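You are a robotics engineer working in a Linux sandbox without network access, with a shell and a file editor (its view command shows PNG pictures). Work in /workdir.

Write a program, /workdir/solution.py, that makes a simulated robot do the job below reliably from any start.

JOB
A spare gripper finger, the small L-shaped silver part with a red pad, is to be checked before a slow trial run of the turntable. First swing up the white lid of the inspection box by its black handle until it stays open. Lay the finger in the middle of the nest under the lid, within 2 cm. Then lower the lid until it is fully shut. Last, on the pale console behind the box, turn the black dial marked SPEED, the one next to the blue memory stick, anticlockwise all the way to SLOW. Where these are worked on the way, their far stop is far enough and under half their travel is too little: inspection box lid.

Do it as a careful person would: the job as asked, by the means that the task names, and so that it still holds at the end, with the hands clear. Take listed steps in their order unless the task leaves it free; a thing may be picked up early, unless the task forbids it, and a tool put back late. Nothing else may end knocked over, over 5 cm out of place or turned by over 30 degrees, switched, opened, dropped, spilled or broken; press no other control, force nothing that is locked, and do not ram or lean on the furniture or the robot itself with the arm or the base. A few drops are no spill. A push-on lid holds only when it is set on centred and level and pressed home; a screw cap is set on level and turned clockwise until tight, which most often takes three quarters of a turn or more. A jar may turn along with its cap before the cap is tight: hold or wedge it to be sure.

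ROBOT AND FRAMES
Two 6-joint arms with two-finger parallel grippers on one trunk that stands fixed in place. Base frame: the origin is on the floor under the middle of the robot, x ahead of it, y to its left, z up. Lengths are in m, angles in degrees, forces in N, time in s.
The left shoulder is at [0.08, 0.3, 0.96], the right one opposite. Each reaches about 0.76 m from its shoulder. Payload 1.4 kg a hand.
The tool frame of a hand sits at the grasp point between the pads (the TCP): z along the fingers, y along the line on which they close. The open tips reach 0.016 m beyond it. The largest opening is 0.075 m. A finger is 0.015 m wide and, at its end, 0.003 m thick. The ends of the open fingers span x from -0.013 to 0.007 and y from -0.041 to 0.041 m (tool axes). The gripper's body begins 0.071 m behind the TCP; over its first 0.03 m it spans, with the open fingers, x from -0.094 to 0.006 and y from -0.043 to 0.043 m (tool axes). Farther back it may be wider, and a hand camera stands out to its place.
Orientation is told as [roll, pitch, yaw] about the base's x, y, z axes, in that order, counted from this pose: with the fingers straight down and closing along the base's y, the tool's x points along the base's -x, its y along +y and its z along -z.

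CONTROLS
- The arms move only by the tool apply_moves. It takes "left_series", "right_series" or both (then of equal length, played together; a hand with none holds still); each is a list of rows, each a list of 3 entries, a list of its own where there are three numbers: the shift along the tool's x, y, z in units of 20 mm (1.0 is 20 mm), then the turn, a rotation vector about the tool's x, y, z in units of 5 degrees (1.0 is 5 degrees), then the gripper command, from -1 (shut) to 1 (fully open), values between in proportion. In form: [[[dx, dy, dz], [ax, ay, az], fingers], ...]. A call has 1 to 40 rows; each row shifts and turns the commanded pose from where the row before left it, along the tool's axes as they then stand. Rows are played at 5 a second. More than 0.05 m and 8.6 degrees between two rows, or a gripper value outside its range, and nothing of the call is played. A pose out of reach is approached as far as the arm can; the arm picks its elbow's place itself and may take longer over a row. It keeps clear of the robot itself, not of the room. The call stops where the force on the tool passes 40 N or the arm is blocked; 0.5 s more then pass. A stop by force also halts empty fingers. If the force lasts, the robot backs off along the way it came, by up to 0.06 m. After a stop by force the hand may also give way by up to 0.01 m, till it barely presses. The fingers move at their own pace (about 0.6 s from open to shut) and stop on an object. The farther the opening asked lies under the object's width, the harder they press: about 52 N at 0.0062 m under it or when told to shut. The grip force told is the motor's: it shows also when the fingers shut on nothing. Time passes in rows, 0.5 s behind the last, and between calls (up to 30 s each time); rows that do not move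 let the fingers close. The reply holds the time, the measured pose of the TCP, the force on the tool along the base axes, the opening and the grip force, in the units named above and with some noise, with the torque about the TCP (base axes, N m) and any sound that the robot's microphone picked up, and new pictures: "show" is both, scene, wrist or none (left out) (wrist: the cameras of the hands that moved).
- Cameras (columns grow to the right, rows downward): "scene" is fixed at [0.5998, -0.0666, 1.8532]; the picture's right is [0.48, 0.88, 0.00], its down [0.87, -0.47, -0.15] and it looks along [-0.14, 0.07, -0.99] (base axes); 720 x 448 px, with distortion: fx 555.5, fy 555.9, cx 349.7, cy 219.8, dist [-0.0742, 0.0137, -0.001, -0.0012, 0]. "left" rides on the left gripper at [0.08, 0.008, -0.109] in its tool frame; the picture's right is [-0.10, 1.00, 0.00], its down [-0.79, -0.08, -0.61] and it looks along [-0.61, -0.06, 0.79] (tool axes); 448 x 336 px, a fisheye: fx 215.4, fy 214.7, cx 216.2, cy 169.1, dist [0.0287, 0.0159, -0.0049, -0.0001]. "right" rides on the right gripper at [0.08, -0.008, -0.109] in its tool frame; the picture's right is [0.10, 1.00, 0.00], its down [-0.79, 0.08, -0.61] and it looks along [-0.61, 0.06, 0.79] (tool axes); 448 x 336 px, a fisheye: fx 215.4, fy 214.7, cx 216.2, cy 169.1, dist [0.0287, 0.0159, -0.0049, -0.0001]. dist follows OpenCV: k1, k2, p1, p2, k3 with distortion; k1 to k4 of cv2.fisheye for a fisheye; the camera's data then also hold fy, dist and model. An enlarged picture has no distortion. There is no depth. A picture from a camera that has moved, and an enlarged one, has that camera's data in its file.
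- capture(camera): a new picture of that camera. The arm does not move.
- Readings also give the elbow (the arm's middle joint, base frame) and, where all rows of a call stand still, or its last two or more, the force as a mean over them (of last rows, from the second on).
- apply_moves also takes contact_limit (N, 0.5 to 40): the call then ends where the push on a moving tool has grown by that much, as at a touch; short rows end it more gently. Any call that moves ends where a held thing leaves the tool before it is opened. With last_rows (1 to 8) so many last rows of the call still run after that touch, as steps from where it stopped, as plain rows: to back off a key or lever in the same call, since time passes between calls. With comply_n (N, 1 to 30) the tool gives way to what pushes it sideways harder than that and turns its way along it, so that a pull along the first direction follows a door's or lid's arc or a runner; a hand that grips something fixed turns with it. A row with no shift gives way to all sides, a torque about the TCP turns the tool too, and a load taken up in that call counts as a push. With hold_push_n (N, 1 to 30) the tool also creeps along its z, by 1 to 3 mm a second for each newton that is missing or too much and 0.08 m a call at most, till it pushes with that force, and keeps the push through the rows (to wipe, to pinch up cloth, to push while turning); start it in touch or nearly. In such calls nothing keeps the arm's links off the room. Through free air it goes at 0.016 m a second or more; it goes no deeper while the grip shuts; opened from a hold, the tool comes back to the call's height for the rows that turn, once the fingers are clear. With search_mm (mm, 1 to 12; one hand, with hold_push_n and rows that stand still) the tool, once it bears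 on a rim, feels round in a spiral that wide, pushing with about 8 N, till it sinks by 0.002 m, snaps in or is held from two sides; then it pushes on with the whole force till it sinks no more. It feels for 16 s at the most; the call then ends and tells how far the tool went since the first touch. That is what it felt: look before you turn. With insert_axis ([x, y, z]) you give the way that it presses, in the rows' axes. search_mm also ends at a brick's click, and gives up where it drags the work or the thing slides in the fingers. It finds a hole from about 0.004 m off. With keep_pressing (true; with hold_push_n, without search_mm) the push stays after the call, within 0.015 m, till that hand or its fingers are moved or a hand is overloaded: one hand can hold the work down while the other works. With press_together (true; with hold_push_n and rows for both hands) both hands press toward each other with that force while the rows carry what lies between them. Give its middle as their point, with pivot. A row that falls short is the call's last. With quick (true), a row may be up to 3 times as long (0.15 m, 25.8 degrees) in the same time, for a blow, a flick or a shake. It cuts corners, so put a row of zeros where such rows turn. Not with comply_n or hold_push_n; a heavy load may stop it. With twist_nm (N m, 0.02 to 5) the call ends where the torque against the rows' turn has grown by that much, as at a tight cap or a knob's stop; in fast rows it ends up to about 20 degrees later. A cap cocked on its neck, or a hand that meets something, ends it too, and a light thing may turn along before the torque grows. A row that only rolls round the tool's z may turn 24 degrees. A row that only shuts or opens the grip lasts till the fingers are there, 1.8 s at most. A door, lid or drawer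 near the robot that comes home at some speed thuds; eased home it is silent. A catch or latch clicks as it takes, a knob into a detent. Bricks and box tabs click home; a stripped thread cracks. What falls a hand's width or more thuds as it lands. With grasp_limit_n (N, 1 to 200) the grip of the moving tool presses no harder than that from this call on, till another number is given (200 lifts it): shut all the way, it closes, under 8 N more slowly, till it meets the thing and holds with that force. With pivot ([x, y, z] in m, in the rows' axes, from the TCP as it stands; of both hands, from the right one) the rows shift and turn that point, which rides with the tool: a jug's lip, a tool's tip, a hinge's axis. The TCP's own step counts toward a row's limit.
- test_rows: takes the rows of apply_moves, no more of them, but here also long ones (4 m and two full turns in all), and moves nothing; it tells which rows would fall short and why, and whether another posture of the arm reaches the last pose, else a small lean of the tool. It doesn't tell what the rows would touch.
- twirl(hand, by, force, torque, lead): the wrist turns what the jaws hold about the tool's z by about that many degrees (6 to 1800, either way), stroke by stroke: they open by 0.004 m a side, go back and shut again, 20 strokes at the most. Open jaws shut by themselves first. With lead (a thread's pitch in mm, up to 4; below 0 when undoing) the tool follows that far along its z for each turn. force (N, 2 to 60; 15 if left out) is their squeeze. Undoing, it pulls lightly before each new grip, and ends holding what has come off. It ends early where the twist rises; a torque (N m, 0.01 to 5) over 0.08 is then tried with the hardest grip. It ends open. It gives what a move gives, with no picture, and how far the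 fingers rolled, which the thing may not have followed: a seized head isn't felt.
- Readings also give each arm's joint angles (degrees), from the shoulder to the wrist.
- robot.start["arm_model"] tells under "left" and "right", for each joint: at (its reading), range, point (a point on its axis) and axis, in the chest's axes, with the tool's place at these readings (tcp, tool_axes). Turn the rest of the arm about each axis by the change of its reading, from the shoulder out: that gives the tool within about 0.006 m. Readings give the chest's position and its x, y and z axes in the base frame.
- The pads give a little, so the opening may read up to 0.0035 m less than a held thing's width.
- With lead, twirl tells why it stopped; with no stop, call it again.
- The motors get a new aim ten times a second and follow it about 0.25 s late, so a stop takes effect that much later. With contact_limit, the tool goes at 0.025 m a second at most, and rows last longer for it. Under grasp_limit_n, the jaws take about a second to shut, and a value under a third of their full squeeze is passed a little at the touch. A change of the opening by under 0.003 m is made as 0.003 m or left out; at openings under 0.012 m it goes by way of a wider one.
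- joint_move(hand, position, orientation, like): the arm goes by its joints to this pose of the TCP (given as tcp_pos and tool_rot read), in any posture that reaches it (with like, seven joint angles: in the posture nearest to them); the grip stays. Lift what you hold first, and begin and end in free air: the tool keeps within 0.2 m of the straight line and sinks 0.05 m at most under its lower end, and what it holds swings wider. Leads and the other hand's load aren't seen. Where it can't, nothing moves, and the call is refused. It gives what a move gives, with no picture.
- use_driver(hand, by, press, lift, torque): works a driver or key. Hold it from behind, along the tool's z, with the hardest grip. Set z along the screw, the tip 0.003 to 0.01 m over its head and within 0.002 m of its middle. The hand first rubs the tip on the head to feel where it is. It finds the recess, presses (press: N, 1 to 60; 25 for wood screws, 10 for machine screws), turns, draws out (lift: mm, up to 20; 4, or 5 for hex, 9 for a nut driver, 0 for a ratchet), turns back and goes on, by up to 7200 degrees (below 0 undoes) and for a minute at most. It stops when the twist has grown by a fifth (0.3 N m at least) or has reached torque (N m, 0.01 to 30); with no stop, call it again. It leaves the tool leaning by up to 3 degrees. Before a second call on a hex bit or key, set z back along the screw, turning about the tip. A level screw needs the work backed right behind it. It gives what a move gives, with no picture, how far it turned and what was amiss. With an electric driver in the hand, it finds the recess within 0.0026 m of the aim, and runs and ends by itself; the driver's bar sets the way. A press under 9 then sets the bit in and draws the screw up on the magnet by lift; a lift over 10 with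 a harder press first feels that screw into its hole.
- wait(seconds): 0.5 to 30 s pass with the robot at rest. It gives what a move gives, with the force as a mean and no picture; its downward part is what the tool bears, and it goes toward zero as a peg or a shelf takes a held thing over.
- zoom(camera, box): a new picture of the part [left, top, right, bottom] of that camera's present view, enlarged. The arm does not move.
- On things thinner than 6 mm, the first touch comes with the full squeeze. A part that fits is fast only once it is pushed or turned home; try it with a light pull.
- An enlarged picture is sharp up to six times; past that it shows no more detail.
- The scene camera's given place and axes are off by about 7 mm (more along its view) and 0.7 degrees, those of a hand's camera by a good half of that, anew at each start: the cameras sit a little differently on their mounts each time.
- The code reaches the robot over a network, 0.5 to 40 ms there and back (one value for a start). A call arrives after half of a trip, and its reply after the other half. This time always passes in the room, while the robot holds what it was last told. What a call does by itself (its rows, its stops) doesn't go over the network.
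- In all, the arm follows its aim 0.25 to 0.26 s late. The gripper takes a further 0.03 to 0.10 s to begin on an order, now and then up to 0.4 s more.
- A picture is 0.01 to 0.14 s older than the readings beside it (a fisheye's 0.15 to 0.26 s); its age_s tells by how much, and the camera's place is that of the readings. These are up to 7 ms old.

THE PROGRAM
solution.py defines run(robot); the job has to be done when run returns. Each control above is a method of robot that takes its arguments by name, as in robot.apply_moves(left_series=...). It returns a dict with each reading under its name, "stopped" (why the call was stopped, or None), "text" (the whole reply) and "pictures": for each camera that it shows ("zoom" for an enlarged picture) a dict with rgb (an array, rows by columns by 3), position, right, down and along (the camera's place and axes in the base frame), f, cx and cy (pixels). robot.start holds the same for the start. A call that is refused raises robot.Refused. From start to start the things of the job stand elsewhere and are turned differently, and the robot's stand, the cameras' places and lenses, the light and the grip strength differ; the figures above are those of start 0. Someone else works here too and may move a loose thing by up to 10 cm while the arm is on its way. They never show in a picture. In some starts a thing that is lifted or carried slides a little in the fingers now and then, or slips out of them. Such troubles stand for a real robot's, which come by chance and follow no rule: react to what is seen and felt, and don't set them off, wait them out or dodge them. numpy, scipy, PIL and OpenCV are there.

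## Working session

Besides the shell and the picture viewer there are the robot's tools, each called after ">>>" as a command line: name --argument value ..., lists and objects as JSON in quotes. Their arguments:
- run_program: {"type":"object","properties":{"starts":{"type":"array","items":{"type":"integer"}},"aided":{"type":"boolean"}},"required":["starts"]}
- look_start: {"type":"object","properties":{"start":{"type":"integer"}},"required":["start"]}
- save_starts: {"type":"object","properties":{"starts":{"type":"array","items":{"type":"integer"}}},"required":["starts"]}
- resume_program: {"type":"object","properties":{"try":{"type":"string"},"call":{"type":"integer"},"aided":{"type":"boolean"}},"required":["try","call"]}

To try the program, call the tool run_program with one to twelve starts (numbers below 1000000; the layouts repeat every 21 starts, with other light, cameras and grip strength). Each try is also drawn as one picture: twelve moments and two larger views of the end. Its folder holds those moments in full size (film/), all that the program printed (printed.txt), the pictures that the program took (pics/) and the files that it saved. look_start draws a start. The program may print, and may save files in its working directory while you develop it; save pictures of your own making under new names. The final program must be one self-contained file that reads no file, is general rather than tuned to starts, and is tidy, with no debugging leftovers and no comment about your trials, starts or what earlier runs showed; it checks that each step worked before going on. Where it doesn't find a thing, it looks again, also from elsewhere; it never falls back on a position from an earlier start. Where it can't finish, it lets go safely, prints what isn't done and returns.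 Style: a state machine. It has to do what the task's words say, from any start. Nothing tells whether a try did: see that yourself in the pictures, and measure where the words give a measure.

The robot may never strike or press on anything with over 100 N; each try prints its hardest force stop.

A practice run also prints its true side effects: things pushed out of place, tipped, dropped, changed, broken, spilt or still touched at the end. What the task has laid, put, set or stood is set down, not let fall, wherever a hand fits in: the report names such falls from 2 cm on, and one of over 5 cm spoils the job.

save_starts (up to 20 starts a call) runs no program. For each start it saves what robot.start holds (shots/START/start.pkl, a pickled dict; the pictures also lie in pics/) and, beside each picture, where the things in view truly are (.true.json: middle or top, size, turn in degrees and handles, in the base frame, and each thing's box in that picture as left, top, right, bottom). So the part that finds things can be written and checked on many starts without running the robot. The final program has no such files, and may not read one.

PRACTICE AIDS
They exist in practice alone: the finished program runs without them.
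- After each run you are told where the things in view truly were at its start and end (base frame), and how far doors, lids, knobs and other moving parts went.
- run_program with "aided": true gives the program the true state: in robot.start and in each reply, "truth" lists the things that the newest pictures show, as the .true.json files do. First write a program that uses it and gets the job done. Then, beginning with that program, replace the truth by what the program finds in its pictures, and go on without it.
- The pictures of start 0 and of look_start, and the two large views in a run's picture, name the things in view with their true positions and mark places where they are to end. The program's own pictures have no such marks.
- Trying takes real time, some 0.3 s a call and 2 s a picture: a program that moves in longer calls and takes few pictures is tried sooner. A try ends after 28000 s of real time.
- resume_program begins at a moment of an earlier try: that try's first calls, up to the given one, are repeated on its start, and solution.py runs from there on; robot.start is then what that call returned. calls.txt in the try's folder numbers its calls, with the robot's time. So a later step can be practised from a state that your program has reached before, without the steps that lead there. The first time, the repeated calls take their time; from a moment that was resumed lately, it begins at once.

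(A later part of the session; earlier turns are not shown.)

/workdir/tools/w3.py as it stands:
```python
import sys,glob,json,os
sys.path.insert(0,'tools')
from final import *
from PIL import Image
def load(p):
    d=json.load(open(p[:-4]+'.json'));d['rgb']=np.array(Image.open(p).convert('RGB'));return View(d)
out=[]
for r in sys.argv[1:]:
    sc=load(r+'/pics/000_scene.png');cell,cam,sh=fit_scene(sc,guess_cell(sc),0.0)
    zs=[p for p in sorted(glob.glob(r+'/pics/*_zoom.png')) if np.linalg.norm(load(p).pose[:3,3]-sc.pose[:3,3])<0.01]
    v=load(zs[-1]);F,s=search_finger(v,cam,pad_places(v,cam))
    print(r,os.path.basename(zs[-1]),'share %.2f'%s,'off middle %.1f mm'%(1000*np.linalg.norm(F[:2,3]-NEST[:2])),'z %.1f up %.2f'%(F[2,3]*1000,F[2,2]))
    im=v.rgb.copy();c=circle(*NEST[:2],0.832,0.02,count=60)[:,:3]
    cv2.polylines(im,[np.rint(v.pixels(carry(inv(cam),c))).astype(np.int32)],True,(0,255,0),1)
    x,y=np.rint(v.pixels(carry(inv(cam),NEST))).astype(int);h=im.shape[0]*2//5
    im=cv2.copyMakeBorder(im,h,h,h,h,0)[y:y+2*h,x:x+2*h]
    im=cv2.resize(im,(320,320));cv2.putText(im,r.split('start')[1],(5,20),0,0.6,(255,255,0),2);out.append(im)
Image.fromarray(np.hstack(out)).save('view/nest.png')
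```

View /workdir/view/nest.png

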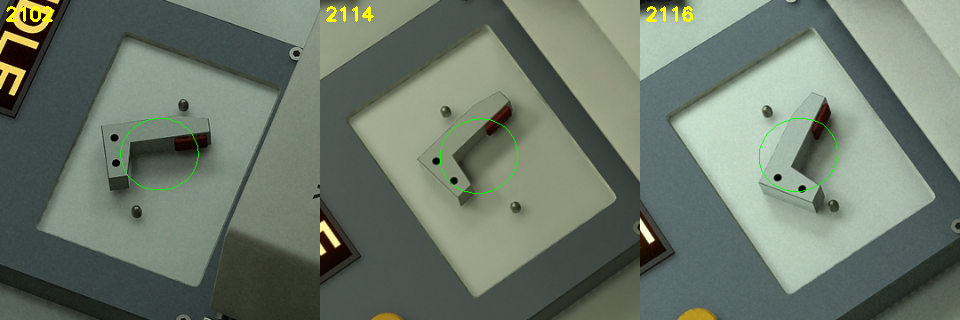

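>>> run_program --starts '[4201,4203,4205,4207,4209,4211,4213,4215,4217,4219]'

```text
start 4201: the program ran to its end; ended at 210 s after 79 calls; force stops 0; side effects: none; picture: runs/046_start4201/film.png
truly, at the start (base frame, m): inspection box lid middle [0.59, 0.016, 0.874], turned to -0.0 degrees (shut 0.0, open 95.0); gripper finger middle [0.611, 0.195, 0.808], turned -90.0 degrees; speed dial middle [0.582, -0.306, 0.872], turned to 50.0 degrees (shut 0.0, open 100.0); memory stick middle [0.52, -0.306, 0.89], turned -180.0 degrees; save button middle [0.528, -0.195, 0.863], slid to -0.0 (shut 0.0, open 0.003); check button middle [0.54, 0.103, 0.831], slid to -0.0 (shut 0.0, open 0.003); reset button middle [0.58, -0.195, 0.863], slid to -0.0 (shut 0.0, open 0.003); home button middle [0.632, -0.195, 0.863], slid to -0.0 (shut 0.0, open 0.003); direction dial middle [0.664, -0.306, 0.872], turned to 0.0 degrees (shut 0.0, open 90.0); socket screw middle [0.722, 0.095, 0.805], turned 68.0 degrees; start button middle [0.684, -0.195, 0.863], slid to -0.0 (shut 0.0, open 0.003); socket screw middle [0.728, 0.028, 0.805], turned -112.0 degrees; mode dial middle [0.741, -0.306, 0.872], turned to 0.0 degrees (shut 0.0, open 90.0)
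truly, at the end (base frame, m): inspection box lid middle [0.59, 0.016, 0.874], turned to -0.0 degrees (shut 0.0, open 95.0); gripper finger middle [0.589, 0.017, 0.832], turned -161.0 degrees; inspection box nest top [0.59, 0.013, 0.824], turned -180.0 degrees; speed dial middle [0.582, -0.306, 0.872], turned to -0.0 degrees (shut 0.0, open 100.0); memory stick middle [0.52, -0.306, 0.89], turned -180.0 degrees; save button middle [0.528, -0.195, 0.863], slid to -0.0 (shut 0.0, open 0.003); reset button middle [0.58, -0.195, 0.863], slid to -0.0 (shut 0.0, open 0.003); check button middle [0.54, 0.103, 0.831], slid to -0.0 (shut 0.0, open 0.003); home button middle [0.632, -0.195, 0.863], slid to -0.0 (shut 0.0, open 0.003); direction dial middle [0.664, -0.306, 0.872], turned to 0.0 degrees (shut 0.0, open 90.0); start button middle [0.684, -0.195, 0.863], slid to -0.0 (shut 0.0, open 0.003)
truly, parts that move: inspection box lid turns from 0 (shut) to 95 (open) degrees: -0 at the start, -0 to 95 on the way, -0 at the end; speed dial turns from 0 (shut) to 100 (open) degrees: 50 at the start, -0 to 50 on the way, -0 at the end; save button slides from 0 (shut) to 3 (open) mm: -0 at the start, -0 to -0 on the way, -0 at the end; check button slides from 0 (shut) to 3 (open) mm: -0 at the start, -0 to -0 on the way, -0 at the end; reset button slides from 0 (shut) to 3 (open) mm: -0 at the start, -0 to -0 on the way, -0 at the end; home button slides from 0 (shut) to 3 (open) mm: -0 at the start, -0 to -0 on the way, -0 at the end; direction dial turns from 0 (shut) to 90 (open) degrees: 0 at the start, 0 to 0 on the way, 0 at the end; start button slides from 0 (shut) to 3 (open) mm: -0 at the start, -0 to -0 on the way, -0 at the end
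Done: the finger is in the nest, the lid is shut and SPEED is at SLOW.

start 4203: the program ran to its end; ended at 224 s after 90 calls; force stops 0; side effects: none; picture: runs/046_start4203/film.png
truly, at the start (base frame, m): inspection box lid middle [0.59, 0.066, 0.874], turned to -0.0 degrees (shut 0.0, open 95.0); gripper finger middle [0.591, 0.228, 0.808], turned -90.0 degrees; speed dial middle [0.582, -0.256, 0.872], turned to 50.0 degrees (shut 0.0, open 100.0); check button middle [0.54, 0.153, 0.831], slid to -0.0 (shut 0.0, open 0.003); memory stick middle [0.52, -0.256, 0.89], turned -180.0 degrees; save button middle [0.528, -0.145, 0.863], slid to -0.0 (shut 0.0, open 0.003); reset button middle [0.58, -0.145, 0.863], slid to -0.0 (shut 0.0, open 0.003); direction dial middle [0.664, -0.256, 0.872], turned to 0.0 degrees (shut 0.0, open 90.0); home button middle [0.632, -0.145, 0.863], slid to -0.0 (shut 0.0, open 0.003); socket screw middle [0.722, 0.145, 0.805], turned 68.0 degrees; socket screw middle [0.728, 0.078, 0.805], turned -112.0 degrees; start button middle [0.684, -0.145, 0.863], slid to -0.0 (shut 0.0, open 0.003); mode dial middle [0.741, -0.256, 0.872], turned to 0.0 degrees (shut 0.0, open 90.0)
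truly, at the end (base frame, m): inspection box lid middle [0.59, 0.066, 0.874], turned to -0.0 degrees (shut 0.0, open 95.0); gripper finger middle [0.594, 0.069, 0.832], turned -162.0 degrees; inspection box nest top [0.59, 0.063, 0.824], turned -180.0 degrees; speed dial middle [0.582, -0.256, 0.872], turned to -0.0 degrees (shut 0.0, open 100.0); memory stick middle [0.52, -0.256, 0.89], turned -180.0 degrees; save button middle [0.528, -0.145, 0.863], slid to -0.0 (shut 0.0, open 0.003); check button middle [0.54, 0.153, 0.831], slid to -0.0 (shut 0.0, open 0.003); reset button middle [0.58, -0.145, 0.863], slid to -0.0 (shut 0.0, open 0.003); home button middle [0.632, -0.145, 0.863], slid to -0.0 (shut 0.0, open 0.003); direction dial middle [0.664, -0.256, 0.872], turned to 0.0 degrees (shut 0.0, open 90.0); start button middle [0.684, -0.145, 0.863], slid to -0.0 (shut 0.0, open 0.003)
truly, parts that move: inspection box lid turns from 0 (shut) to 95 (open) degrees: -0 at the start, -0 to 95 on the way, -0 at the end; speed dial turns from 0 (shut) to 100 (open) degrees: 50 at the start, -0 to 50 on the way, -0 at the end; check button slides from 0 (shut) to 3 (open) mm: -0 at the start, -0 to -0 on the way, -0 at the end; save button slides from 0 (shut) to 3 (open) mm: -0 at the start, -0 to -0 on the way, -0 at the end; reset button slides from 0 (shut) to 3 (open) mm: -0 at the start, -0 to -0 on the way, -0 at the end; direction dial turns from 0 (shut) to 90 (open) degrees: 0 at the start, 0 to 0 on the way, 0 at the end; home button slides from 0 (shut) to 3 (open) mm: -0 at the start, -0 to -0 on the way, -0 at the end; start button slides from 0 (shut) to 3 (open) mm: -0 at the start, -0 to -0 on the way, -0 at the end
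An attempt to swing the lid open failed: the right arm stopped short (out of reach).
Done: the finger is in the nest, the lid is shut and SPEED is at SLOW.

start 4205: the program ran to its end; ended at 220 s after 88 calls; force stops 0; side effects: none; picture: runs/046_start4205/film.png
truly, at the start (base frame, m): inspection box lid middle [0.59, 0.066, 0.874], turned to -0.0 degrees (shut 0.0, open 95.0); gripper finger middle [0.716, 0.263, 0.808], turned -90.0 degrees; speed dial middle [0.582, -0.256, 0.872], turned to 50.0 degrees (shut 0.0, open 100.0); check button middle [0.54, 0.153, 0.831], slid to -0.0 (shut 0.0, open 0.003); memory stick middle [0.52, -0.256, 0.89], turned -180.0 degrees; save button middle [0.528, -0.145, 0.863], slid to -0.0 (shut 0.0, open 0.003); reset button middle [0.58, -0.145, 0.863], slid to -0.0 (shut 0.0, open 0.003); direction dial middle [0.664, -0.256, 0.872], turned to 0.0 degrees (shut 0.0, open 90.0); home button middle [0.632, -0.145, 0.863], slid to -0.0 (shut 0.0, open 0.003); socket screw middle [0.722, 0.145, 0.805], turned 68.0 degrees; socket screw middle [0.728, 0.078, 0.805], turned -112.0 degrees; start button middle [0.684, -0.145, 0.863], slid to -0.0 (shut 0.0, open 0.003); mode dial middle [0.741, -0.256, 0.872], turned to 0.0 degrees (shut 0.0, open 90.0)
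truly, at the end (base frame, m): inspection box lid middle [0.59, 0.066, 0.874], turned to -0.0 degrees (shut 0.0, open 95.0); gripper finger middle [0.593, 0.068, 0.832], turned -161.0 degrees; inspection box nest top [0.59, 0.063, 0.824], turned -180.0 degrees; speed dial middle [0.582, -0.256, 0.872], turned to -0.0 degrees (shut 0.0, open 100.0); memory stick middle [0.52, -0.256, 0.89], turned -180.0 degrees; save button middle [0.528, -0.145, 0.863], slid to -0.0 (shut 0.0, open 0.003); check button middle [0.54, 0.153, 0.831], slid to -0.0 (shut 0.0, open 0.003); reset button middle [0.58, -0.145, 0.863], slid to -0.0 (shut 0.0, open 0.003); home button middle [0.632, -0.145, 0.863], slid to -0.0 (shut 0.0, open 0.003); direction dial middle [0.664, -0.256, 0.872], turned to 0.0 degrees (shut 0.0, open 90.0); start button middle [0.684, -0.145, 0.863], slid to -0.0 (shut 0.0, open 0.003)
truly, parts that move: inspection box lid turns from 0 (shut) to 95 (open) degrees: -0 at the start, -0 to 95 on the way, -0 at the end; speed dial turns from 0 (shut) to 100 (open) degrees: 50 at the start, -0 to 50 on the way, -0 at the end; check button slides from 0 (shut) to 3 (open) mm: -0 at the start, -0 to -0 on the way, -0 at the end; save button slides from 0 (shut) to 3 (open) mm: -0 at the start, -0 to -0 on the way, -0 at the end; reset button slides from 0 (shut) to 3 (open) mm: -0 at the start, -0 to -0 on the way, -0 at the end; direction dial turns from 0 (shut) to 90 (open) degrees: 0 at the start, 0 to 0 on the way, 0 at the end; home button slides from 0 (shut) to 3 (open) mm: -0 at the start, -0 to -0 on the way, -0 at the end; start button slides from 0 (shut) to 3 (open) mm: -0 at the start, -0 to -0 on the way, -0 at the end
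Done: the finger is in the nest, the lid is shut and SPEED is at SLOW.

start 4207: the program ran to its end; ended at 223 s after 86 calls; force stops 0; side effects: none; picture: runs/046_start4207/film.png
truly, at the start (base frame, m): inspection box lid middle [0.64, 0.066, 0.874], turned to -0.0 degrees (shut 0.0, open 95.0); gripper finger middle [0.64, 0.256, 0.808], turned -90.0 degrees; speed dial middle [0.632, -0.256, 0.872], turned to 50.0 degrees (shut 0.0, open 100.0); check button middle [0.59, 0.153, 0.831], slid to -0.0 (shut 0.0, open 0.003); memory stick middle [0.57, -0.256, 0.89], turned -180.0 degrees; save button middle [0.578, -0.145, 0.863], slid to -0.0 (shut 0.0, open 0.003); reset button middle [0.63, -0.145, 0.863], slid to -0.0 (shut 0.0, open 0.003); home button middle [0.682, -0.145, 0.863], slid to -0.0 (shut 0.0, open 0.003); direction dial middle [0.714, -0.256, 0.872], turned to 0.0 degrees (shut 0.0, open 90.0); socket screw middle [0.772, 0.145, 0.805], turned 68.0 degrees
truly, at the end (base frame, m): inspection box lid middle [0.64, 0.066, 0.874], turned to -0.0 degrees (shut 0.0, open 95.0); gripper finger middle [0.639, 0.059, 0.832], turned -150.0 degrees; inspection box nest top [0.64, 0.063, 0.824], turned -180.0 degrees; speed dial middle [0.632, -0.256, 0.872], turned to -0.0 degrees (shut 0.0, open 100.0); memory stick middle [0.57, -0.256, 0.89], turned -180.0 degrees; save button middle [0.578, -0.145, 0.863], slid to -0.0 (shut 0.0, open 0.003); check button middle [0.59, 0.153, 0.831], slid to -0.0 (shut 0.0, open 0.003); reset button middle [0.63, -0.145, 0.863], slid to -0.0 (shut 0.0, open 0.003); home button middle [0.682, -0.145, 0.863], slid to -0.0 (shut 0.0, open 0.003); direction dial middle [0.714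, -0.256, 0.872], turned to 0.0 degrees (shut 0.0, open 90.0)
truly, parts that move: inspection box lid turns from 0 (shut) to 95 (open) degrees: -0 at the start, -0 to 95 on the way, -0 at the end; speed dial turns from 0 (shut) to 100 (open) degrees: 50 at the start, -0 to 50 on the way, -0 at the end; check button slides from 0 (shut) to 3 (open) mm: -0 at the start, -0 to -0 on the way, -0 at the end; save button slides from 0 (shut) to 3 (open) mm: -0 at the start, -0 to -0 on the way, -0 at the end; reset button slides from 0 (shut) to 3 (open) mm: -0 at the start, -0 to -0 on the way, -0 at the end; home button slides from 0 (shut) to 3 (open) mm: -0 at the start, -0 to -0 on the way, -0 at the end; direction dial turns from 0 (shut) to 90 (open) degrees: 0 at the start, 0 to 0 on the way, 0 at the end; start button slides from 0 (shut) to 3 (open) mm: -0 at the start, -0 to -0 on the way, -0 at the end
Done: the finger is in the nest, the lid is shut and SPEED is at SLOW.

start 4209: the program ran to its end; ended at 231 s after 81 calls; force stops 0; side effects: none; picture: runs/046_start4209/film.png
truly, at the start (base frame, m): inspection box lid middle [0.59, 0.066, 0.874], turned to -0.0 degrees (shut 0.0, open 95.0); gripper finger middle [0.727, 0.263, 0.808], turned -90.0 degrees; speed dial middle [0.582, -0.256, 0.872], turned to 50.0 degrees (shut 0.0, open 100.0); check button middle [0.54, 0.153, 0.831], slid to -0.0 (shut 0.0, open 0.003); memory stick middle [0.52, -0.256, 0.89], turned -180.0 degrees; save button middle [0.528, -0.145, 0.863], slid to -0.0 (shut 0.0, open 0.003); reset button middle [0.58, -0.145, 0.863], slid to -0.0 (shut 0.0, open 0.003); home button middle [0.632, -0.145, 0.863], slid to -0.0 (shut 0.0, open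 0.003); direction dial middle [0.664, -0.256, 0.872], turned to 0.0 degrees (shut 0.0, open 90.0); socket screw middle [0.722, 0.145, 0.805], turned 68.0 degrees; socket screw middle [0.728, 0.078, 0.805], turned -112.0 degrees; start button middle [0.684, -0.145, 0.863], slid to -0.0 (shut 0.0, open 0.003); mode dial middle [0.741, -0.256, 0.872], turned to 0.0 degrees (shut 0.0, open 90.0)
truly, at the end (base frame, m): inspection box lid middle [0.59, 0.066, 0.874], turned to -0.0 degrees (shut 0.0, open 95.0); gripper finger middle [0.591, 0.063, 0.832], turned -160.0 degrees; inspection box nest top [0.59, 0.063, 0.824], turned -180.0 degrees; speed dial middle [0.582, -0.256, 0.872], turned to -0.0 degrees (shut 0.0, open 100.0); memory stick middle [0.52, -0.256, 0.89], turned -180.0 degrees; save button middle [0.528, -0.145, 0.863], slid to -0.0 (shut 0.0, open 0.003); check button middle [0.54, 0.153, 0.831], slid to -0.0 (shut 0.0, open 0.003); reset button middle [0.58, -0.145, 0.863], slid to -0.0 (shut 0.0, open 0.003); home button middle [0.632, -0.145, 0.863], slid to -0.0 (shut 0.0, open 0.003); direction dial middle [0.664, -0.256, 0.872], turned to 0.0 degrees (shut 0.0, open 90.0); start button middle [0.684, -0.145, 0.863], slid to -0.0 (shut 0.0, open 0.003)
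truly, parts that move: inspection box lid turns from 0 (shut) to 95 (open) degrees: -0 at the start, -0 to 95 on the way, -0 at the end; speed dial turns from 0 (shut) to 100 (open) degrees: 50 at the start, -0 to 50 on the way, -0 at the end; check button slides from 0 (shut) to 3 (open) mm: -0 at the start, -0 to -0 on the way, -0 at the end; save button slides from 0 (shut) to 3 (open) mm: -0 at the start, -0 to -0 on the way, -0 at the end; reset button slides from 0 (shut) to 3 (open) mm: -0 at the start, -0 to -0 on the way, -0 at the end; home button slides from 0 (shut) to 3 (open) mm: -0 at the start, -0 to -0 on the way, -0 at the end; direction dial turns from 0 (shut) to 90 (open) degrees: 0 at the start, 0 to 0 on the way, 0 at the end; start button slides from 0 (shut) to 3 (open) mm: -0 at the start, -0 to -0 on the way, -0 at the end
Done: the finger is in the nest, the lid is shut and SPEED is at SLOW.

start 4211: the program ran to its end; ended at 264 s after 108 calls; force stops 0; side effects: none; picture: runs/046_start4211/film.png
truly, at the start (base frame, m): inspection box lid middle [0.59, 0.066, 0.874], turned to -0.0 degrees (shut 0.0, open 95.0); gripper finger middle [0.638, 0.263, 0.808], turned -90.0 degrees; speed dial middle [0.582, -0.256, 0.872], turned to 50.0 degrees (shut 0.0, open 100.0); check button middle [0.54, 0.153, 0.831], slid to -0.0 (shut 0.0, open 0.003); memory stick middle [0.52, -0.256, 0.89], turned -180.0 degrees; save button middle [0.528, -0.145, 0.863], slid to -0.0 (shut 0.0, open 0.003); reset button middle [0.58, -0.145, 0.863], slid to -0.0 (shut 0.0, open 0.003); direction dial middle [0.664, -0.256, 0.872], turned to 0.0 degrees (shut 0.0, open 90.0); home button middle [0.632, -0.145, 0.863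], slid to -0.0 (shut 0.0, open 0.003); socket screw middle [0.722, 0.145, 0.805], turned 68.0 degrees; socket screw middle [0.728, 0.078, 0.805], turned -112.0 degrees; start button middle [0.684, -0.145, 0.863], slid to -0.0 (shut 0.0, open 0.003); mode dial middle [0.741, -0.256, 0.872], turned to 0.0 degrees (shut 0.0, open 90.0)
truly, at the end (base frame, m): inspection box lid middle [0.59, 0.066, 0.874], turned to -0.0 degrees (shut 0.0, open 95.0); gripper finger middle [0.589, 0.061, 0.832], turned -160.0 degrees; inspection box nest top [0.59, 0.063, 0.824], turned -180.0 degrees; speed dial middle [0.582, -0.256, 0.872], turned to -0.0 degrees (shut 0.0, open 100.0); memory stick middle [0.52, -0.256, 0.89], turned -180.0 degrees; save button middle [0.528, -0.145, 0.863], slid to -0.0 (shut 0.0, open 0.003); check button middle [0.54, 0.153, 0.831], slid to -0.0 (shut 0.0, open 0.003); reset button middle [0.58, -0.145, 0.863], slid to -0.0 (shut 0.0, open 0.003); home button middle [0.632, -0.145, 0.863], slid to -0.0 (shut 0.0, open 0.003); direction dial middle [0.664, -0.256, 0.872], turned to 0.0 degrees (shut 0.0, open 90.0); start button middle [0.684, -0.145, 0.863], slid to -0.0 (shut 0.0, open 0.003)
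truly, parts that move: inspection box lid turns from 0 (shut) to 95 (open) degrees: -0 at the start, -0 to 95 on the way, -0 at the end; speed dial turns from 0 (shut) to 100 (open) degrees: 50 at the start, -0 to 50 on the way, -0 at the end; check button slides from 0 (shut) to 3 (open) mm: -0 at the start, -0 to -0 on the way, -0 at the end; save button slides from 0 (shut) to 3 (open) mm: -0 at the start, -0 to -0 on the way, -0 at the end; reset button slides from 0 (shut) to 3 (open) mm: -0 at the start, -0 to -0 on the way, -0 at the end; direction dial turns from 0 (shut) to 90 (open) degrees: 0 at the start, 0 to 0 on the way, 0 at the end; home button slides from 0 (shut) to 3 (open) mm: -0 at the start, -0 to -0 on the way, -0 at the end; start button slides from 0 (shut) to 3 (open) mm: -0 at the start, -0 to -0 on the way, -0 at the end
An attempt to lay the finger in the nest failed: the left arm stopped short (stopped in row 6 (left hand): the held thing left the tool; the commanded pose is now the measured one).
An attempt to pick up the finger failed: the finger is no longer where it was.
Done: the finger is in the nest, the lid is shut and SPEED is at SLOW.

start 4213: the program ran to its end; ended at 214 s after 86 calls; force stops 0; side effects: none; picture: runs/046_start4213/film.png
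truly, at the start (base frame, m): inspection box lid middle [0.59, 0.066, 0.874], turned to -0.0 degrees (shut 0.0, open 95.0); gripper finger middle [0.626, 0.303, 0.808], turned -90.0 degrees; speed dial middle [0.582, -0.256, 0.872], turned to 50.0 degrees (shut 0.0, open 100.0); memory stick middle [0.52, -0.256, 0.89], turned -180.0 degrees; check button middle [0.54, 0.153, 0.831], slid to -0.0 (shut 0.0, open 0.003); save button middle [0.528, -0.145, 0.863], slid to -0.0 (shut 0.0, open 0.003); reset button middle [0.58, -0.145, 0.863], slid to -0.0 (shut 0.0, open 0.003); direction dial middle [0.664, -0.256, 0.872], turned to 0.0 degrees (shut 0.0, open 90.0); home button middle [0.632, -0.145, 0.863], slid to -0.0 (shut 0.0, open 0.003); socket screw middle [0.722, 0.145, 0.805], turned 68.0 degrees; start button middle [0.684, -0.145, 0.863], slid to -0.0 (shut 0.0, open 0.003); socket screw middle [0.728, 0.078, 0.805], turned -112.0 degrees; mode dial middle [0.741, -0.256, 0.872], turned to 0.0 degrees (shut 0.0, open 90.0)
truly, at the end (base frame, m): inspection box lid middle [0.59, 0.066, 0.874], turned to -0.0 degrees (shut 0.0, open 95.0); gripper finger middle [0.591, 0.065, 0.832], turned -160.0 degrees; inspection box nest top [0.59, 0.063, 0.824], turned -180.0 degrees; speed dial middle [0.582, -0.256, 0.872], turned to -0.0 degrees (shut 0.0, open 100.0); memory stick middle [0.52, -0.256, 0.89], turned -180.0 degrees; save button middle [0.528, -0.145, 0.863], slid to -0.0 (shut 0.0, open 0.003); check button middle [0.54, 0.153, 0.831], slid to -0.0 (shut 0.0, open 0.003); reset button middle [0.58, -0.145, 0.863], slid to -0.0 (shut 0.0, open 0.003); home button middle [0.632, -0.145, 0.863], slid to -0.0 (shut 0.0, open 0.003); direction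 dial middle [0.664, -0.256, 0.872], turned to 0.0 degrees (shut 0.0, open 90.0); start button middle [0.684, -0.145, 0.863], slid to -0.0 (shut 0.0, open 0.003)
truly, parts that move: inspection box lid turns from 0 (shut) to 95 (open) degrees: -0 at the start, -0 to 95 on the way, -0 at the end; speed dial turns from 0 (shut) to 100 (open) degrees: 50 at the start, -0 to 50 on the way, -0 at the end; check button slides from 0 (shut) to 3 (open) mm: -0 at the start, -0 to -0 on the way, -0 at the end; save button slides from 0 (shut) to 3 (open) mm: -0 at the start, -0 to -0 on the way, -0 at the end; reset button slides from 0 (shut) to 3 (open) mm: -0 at the start, -0 to -0 on the way, -0 at the end; direction dial turns from 0 (shut) to 90 (open) degrees: 0 at the start, 0 to 0 on the way, 0 at the end; home button slides from 0 (shut) to 3 (open) mm: -0 at the start, -0 to -0 on the way, -0 at the end; start button slides from 0 (shut) to 3 (open) mm: -0 at the start, -0 to -0 on the way, -0 at the end
Done: the finger is in the nest, the lid is shut and SPEED is at SLOW.

start 4215: the program ran to its end; ended at 212 s after 83 calls; force stops 0; side effects: none; picture: runs/046_start4215/film.png
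truly, at the start (base frame, m): inspection box lid middle [0.59, 0.016, 0.874], turned to -0.0 degrees (shut 0.0, open 95.0); gripper finger middle [0.608, 0.204, 0.808], turned -90.0 degrees; speed dial middle [0.582, -0.306, 0.872], turned to 50.0 degrees (shut 0.0, open 100.0); memory stick middle [0.52, -0.306, 0.89], turned -180.0 degrees; save button middle [0.528, -0.195, 0.863], slid to -0.0 (shut 0.0, open 0.003); check button middle [0.54, 0.103, 0.831], slid to -0.0 (shut 0.0, open 0.003); reset button middle [0.58, -0.195, 0.863], slid to -0.0 (shut 0.0, open 0.003); home button middle [0.632, -0.195, 0.863], slid to -0.0 (shut 0.0, open 0.003); direction dial middle [0.664, -0.306, 0.872], turned to 0.0 degrees (shut 0.0, open 90.0); start button middle [0.684, -0.195, 0.863], slid to -0.0 (shut 0.0, open 0.003); socket screw middle [0.722, 0.095, 0.805], turned 68.0 degrees; mode dial middle [0.741, -0.306, 0.872], turned to 0.0 degrees (shut 0.0, open 90.0); socket screw middle [0.728, 0.028, 0.805], turned -112.0 degrees
truly, at the end (base frame, m): inspection box lid middle [0.59, 0.016, 0.874], turned to -0.0 degrees (shut 0.0, open 95.0); gripper finger middle [0.591, 0.014, 0.832], turned -161.0 degrees; inspection box nest top [0.59, 0.013, 0.824], turned -180.0 degrees; speed dial middle [0.582, -0.306, 0.872], turned to -0.0 degrees (shut 0.0, open 100.0); memory stick middle [0.52, -0.306, 0.89], turned -180.0 degrees; save button middle [0.528, -0.195, 0.863], slid to -0.0 (shut 0.0, open 0.003); reset button middle [0.58, -0.195, 0.863], slid to -0.0 (shut 0.0, open 0.003); check button middle [0.54, 0.103, 0.831], slid to -0.0 (shut 0.0, open 0.003); home button middle [0.632, -0.195, 0.863], slid to -0.0 (shut 0.0, open 0.003); direction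 dial middle [0.664, -0.306, 0.872], turned to 0.0 degrees (shut 0.0, open 90.0); start button middle [0.684, -0.195, 0.863], slid to -0.0 (shut 0.0, open 0.003)
truly, parts that move: inspection box lid turns from 0 (shut) to 95 (open) degrees: -0 at the start, -0 to 95 on the way, -0 at the end; speed dial turns from 0 (shut) to 100 (open) degrees: 50 at the start, -0 to 50 on the way, -0 at the end; save button slides from 0 (shut) to 3 (open) mm: -0 at the start, -0 to -0 on the way, -0 at the end; check button slides from 0 (shut) to 3 (open) mm: -0 at the start, -0 to -0 on the way, -0 at the end; reset button slides from 0 (shut) to 3 (open) mm: -0 at the start, -0 to -0 on the way, -0 at the end; home button slides from 0 (shut) to 3 (open) mm: -0 at the start, -0 to -0 on the way, -0 at the end; direction dial turns from 0 (shut) to 90 (open) degrees: 0 at the start, 0 to 0 on the way, 0 at the end; start button slides from 0 (shut) to 3 (open) mm: -0 at the start, -0 to -0 on the way, -0 at the end
Done: the finger is in the nest, the lid is shut and SPEED is at SLOW.

start 4217: the program ran to its end; ended at 226 s after 85 calls; force stops 0; side effects: none; picture: runs/046_start4217/film.png
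truly, at the start (base frame, m): inspection box lid middle [0.37, 0.535, 0.874], turned to -0.0 degrees (shut 0.0, open 95.0); gripper finger middle [0.354, 0.723, 0.808], turned -45.0 degrees; speed dial middle [0.593, 0.301, 0.872], turned to 50.0 degrees (shut 0.0, open 100.0); check button middle [0.274, 0.561, 0.831], slid to -0.0 (shut 0.0, open 0.003); socket screw middle [0.408, 0.684, 0.805], turned 113.0 degrees; socket screw middle [0.46, 0.641, 0.805], turned -67.0 degrees; iron plate middle [0.502, 0.742, 0.816], turned -139.0 degrees; save button middle [0.476, 0.342, 0.863], slid to -0.0 (shut 0.0, open 0.003); reset button middle [0.513, 0.378, 0.863], slid to -0.0 (shut 0.0, open 0.003); iron plate middle [0.587, 0.636, 0.816], turned -133.0 degrees; home button middle [0.549, 0.415, 0.863], slid to -0.0 (shut 0.0, open 0.003); start button middle [0.586, 0.452, 0.863], slid to -0.0 (shut 0.0, open 0.003)
truly, at the end (base frame, m): inspection box lid middle [0.37, 0.535, 0.874], turned to -0.0 degrees (shut 0.0, open 95.0); inspection box nest top [0.373, 0.532, 0.824], turned -135.0 degrees; speed dial middle [0.593, 0.301, 0.872], turned to -0.0 degrees (shut 0.0, open 100.0); save button middle [0.476, 0.342, 0.863], slid to -0.0 (shut 0.0, open 0.003); reset button middle [0.513, 0.378, 0.863], slid to -0.0 (shut 0.0, open 0.003); memory stick middle [0.549, 0.257, 0.89], turned -135.0 degrees; home button middle [0.549, 0.415, 0.863], slid to -0.0 (shut 0.0, open 0.003); start button middle [0.586, 0.452, 0.863], slid to -0.0 (shut 0.0, open 0.003); direction dial middle [0.651, 0.359, 0.872], turned to 0.0 degrees (shut 0.0, open 90.0); socket screw middle [0.46, 0.641, 0.805], turned -67.0 degrees; socket screw middle [0.408, 0.684, 0.805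], turned 114.0 degrees; mode dial middle [0.705, 0.414, 0.872], turned to 0.0 degrees (shut 0.0, open 90.0)
truly, parts that move: inspection box lid turns from 0 (shut) to 95 (open) degrees: -0 at the start, -0 to 95 on the way, -0 at the end; speed dial turns from 0 (shut) to 100 (open) degrees: 50 at the start, -0 to 50 on the way, -0 at the end; check button slides from 0 (shut) to 3 (open) mm: -0 at the start, -0 to -0 on the way, -0 at the end; save button slides from 0 (shut) to 3 (open) mm: -0 at the start, -0 to -0 on the way, -0 at the end; reset button slides from 0 (shut) to 3 (open) mm: -0 at the start, -0 to -0 on the way, -0 at the end; home button slides from 0 (shut) to 3 (open) mm: -0 at the start, -0 to -0 on the way, -0 at the end; start button slides from 0 (shut) to 3 (open) mm: -0 at the start, -0 to -0 on the way, -0 at the end; direction dial turns from 0 (shut) to 90 (open) degrees: 0 at the start, 0 to 0 on the way, 0 at the end
Done: the finger is in the nest, the lid is shut and SPEED is at SLOW.

start 4219: the program ran to its end; ended at 223 s after 85 calls; force stops 0; side effects: none; picture: runs/046_start4219/film.png
truly, at the start (base frame, m): inspection box lid middle [0.64, 0.116, 0.874], turned to -0.0 degrees (shut 0.0, open 95.0); gripper finger middle [0.686, 0.327, 0.808], turned -90.0 degrees; speed dial middle [0.632, -0.206, 0.872], turned to 50.0 degrees (shut 0.0, open 100.0); check button middle [0.59, 0.203, 0.831], slid to -0.0 (shut 0.0, open 0.003); memory stick middle [0.57, -0.206, 0.89], turned -180.0 degrees; save button middle [0.578, -0.095, 0.863], slid to -0.0 (shut 0.0, open 0.003); reset button middle [0.63, -0.095, 0.863], slid to -0.0 (shut 0.0, open 0.003); socket screw middle [0.772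, 0.195, 0.805], turned 68.0 degrees; direction dial middle [0.714, -0.206, 0.872], turned to 0.0 degrees (shut 0.0, open 90.0); socket screw middle [0.778, 0.128, 0.805], turned -112.0 degrees; home button middle [0.682, -0.095, 0.863], slid to -0.0 (shut 0.0, open 0.003)
truly, at the end (base frame, m): inspection box lid middle [0.64, 0.116, 0.874], turned to -0.0 degrees (shut 0.0, open 95.0); speed dial middle [0.632, -0.206, 0.872], turned to -0.0 degrees (shut 0.0, open 100.0); memory stick middle [0.57, -0.206, 0.89], turned -180.0 degrees; check button middle [0.59, 0.203, 0.831], slid to -0.0 (shut 0.0, open 0.003); save button middle [0.578, -0.095, 0.863], slid to -0.0 (shut 0.0, open 0.003); reset button middle [0.63, -0.095, 0.863], slid to -0.0 (shut 0.0, open 0.003); direction dial middle [0.714, -0.206, 0.872], turned to 0.0 degrees (shut 0.0, open 90.0)
truly, parts that move: inspection box lid turns from 0 (shut) to 95 (open) degrees: -0 at the start, -0 to 95 on the way, -0 at the end; speed dial turns from 0 (shut) to 100 (open) degrees: 50 at the start, -0 to 50 on the way, -0 at the end; check button slides from 0 (shut) to 3 (open) mm: -0 at the start, -0 to -0 on the way, -0 at the end; save button slides from 0 (shut) to 3 (open) mm: -0 at the start, -0 to -0 on the way, -0 at the end; reset button slides from 0 (shut) to 3 (open) mm: -0 at the start, -0 to -0 on the way, -0 at the end; direction dial turns from 0 (shut) to 90 (open) degrees: 0 at the start, 0 to 0 on the way, 0 at the end; home button slides from 0 (shut) to 3 (open) mm: -0 at the start, -0 to -0 on the way, -0 at the end; start button slides from 0 (shut) to 3 (open) mm: -0 at the start, -0 to -0 on the way, -0 at the end
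Done: the finger is in the nest, the lid is shut and SPEED is at SLOW.
```

```bash
cd /workdir && OMP_NUM_THREADS=1 timeout 300 python3 tools/w3.py runs/046_start4217 runs/046_start4219; sed -n 1,24p runs/046_start4203/calls.txt | tr '\n' ';'; md5sum solution.py runs/045_start2100/solution.py runs/046_start4219/solution.py
```

```text
runs/046_start4217 058_zoom.png share 0.37 off middle 2.3 mm z 831.3 up 1.00
runs/046_start4219 057_zoom.png share 0.47 off middle 3.0 mm z 831.7 up 1.00
1 8.1 s apply_moves;2 11.3 s apply_moves;3 12.1 s apply_moves;4 13.6 s apply_moves;5 20.4 s apply_moves;6 21.4 s wait;7 21.5 s capture;8 28.9 s apply_moves;9 29.9 s wait;10 29.9 s capture;11 32.0 s apply_moves;12 33.4 s apply_moves;13 36.3 s apply_moves;14 44.9 s apply_moves;15 49.0 s apply_moves;16 51.8 s apply_moves;17 54.5 s apply_moves;18 55.3 s apply_moves;19 56.4 s apply_moves;20 58.3 s apply_moves;21 65.8 s apply_moves;22 66.9 s wait;23 66.9 s capture;24 74.7 s apply_moves;974612adbf5b03319c1bccb38b03872c  solution.py
974612adbf5b03319c1bccb38b03872c  runs/045_start2100/solution.py
974612adbf5b03319c1bccb38b03872c  runs/046_start4219/solution.py
```

View /workdir/view/nest.png

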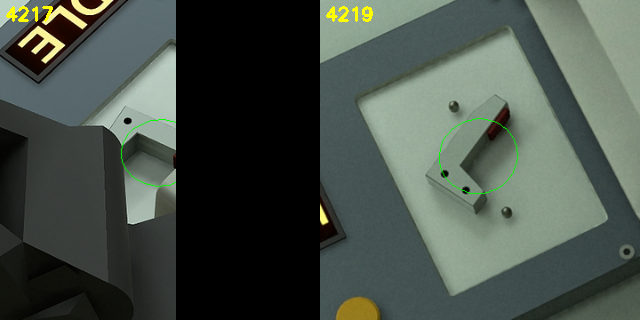

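View /workdir/runs/046_start4203/film.png

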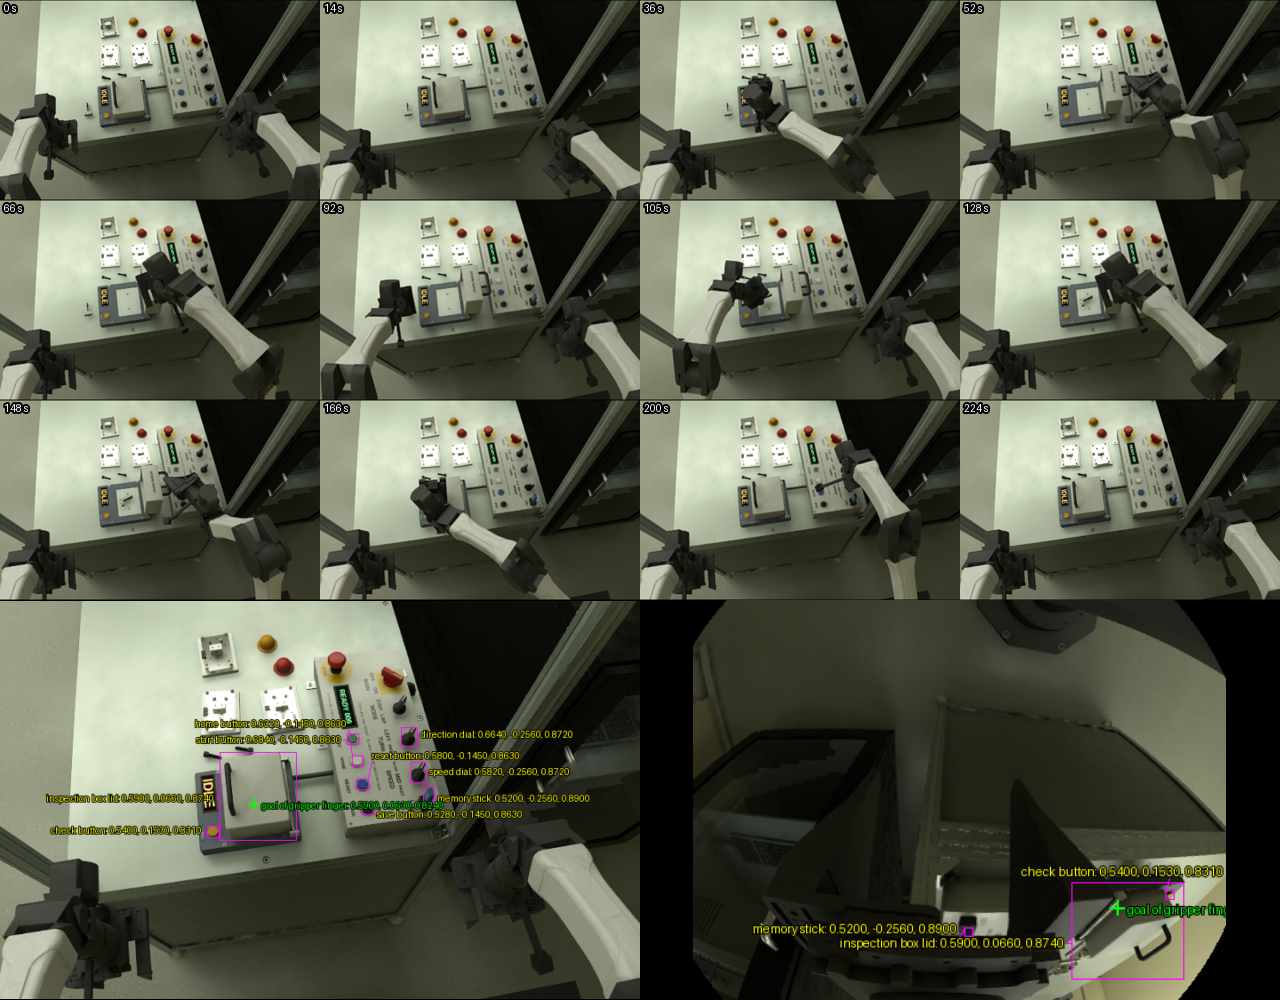

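```bash
cd /workdir && ls runs/046_start4217/pics | grep png | tr '\n' ' '; python3 - <<'EOF'
import glob
from PIL import Image
ps=[p for p in sorted(glob.glob('runs/046_start4217/pics/*.png')) if int(p.split('/')[-1][:3])>58 and 'zoom' not in p][:2]
ims=[Image.open(p).convert('RGB').resize((560,420)) for p in ps]
o=Image.new('RGB',(1120,420))
for k,i in enumerate(ims): o.paste(i,(560*k,0))
o.save('view/nest.png');print(ps)
EOF
```

```text
000_left.png 000_right.png 000_scene.png 006_left.png 010_left.png 029_left.png 032_zoom.png 036_left.png 037_zoom.png 046_left.png 054_zoom.png 055_zoom.png 056_zoom.png 058_zoom.png 062_left.png 067_left.png 082_left.png 086_left.png 087_zoom.png 091_left.png 106_left.png 107_zoom.png ['runs/046_start4217/pics/062_left.png', 'runs/046_start4217/pics/067_left.png']
```

View /workdir/view/nest.png

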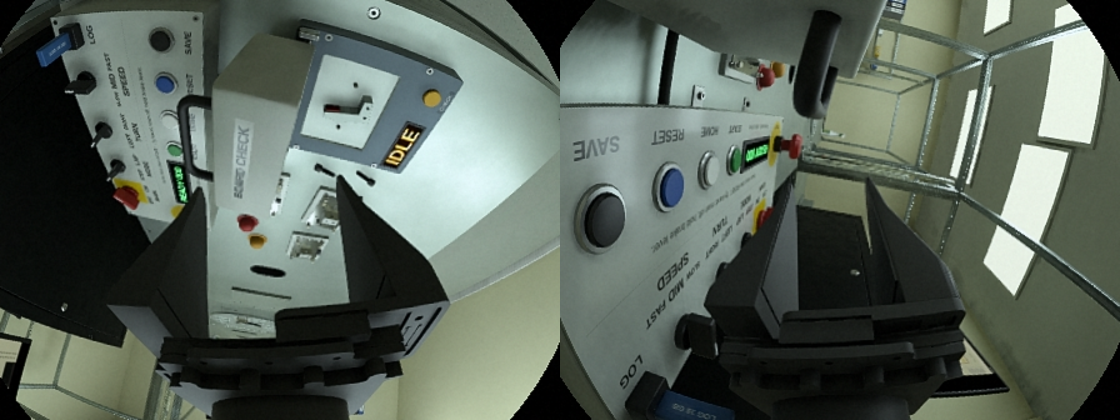

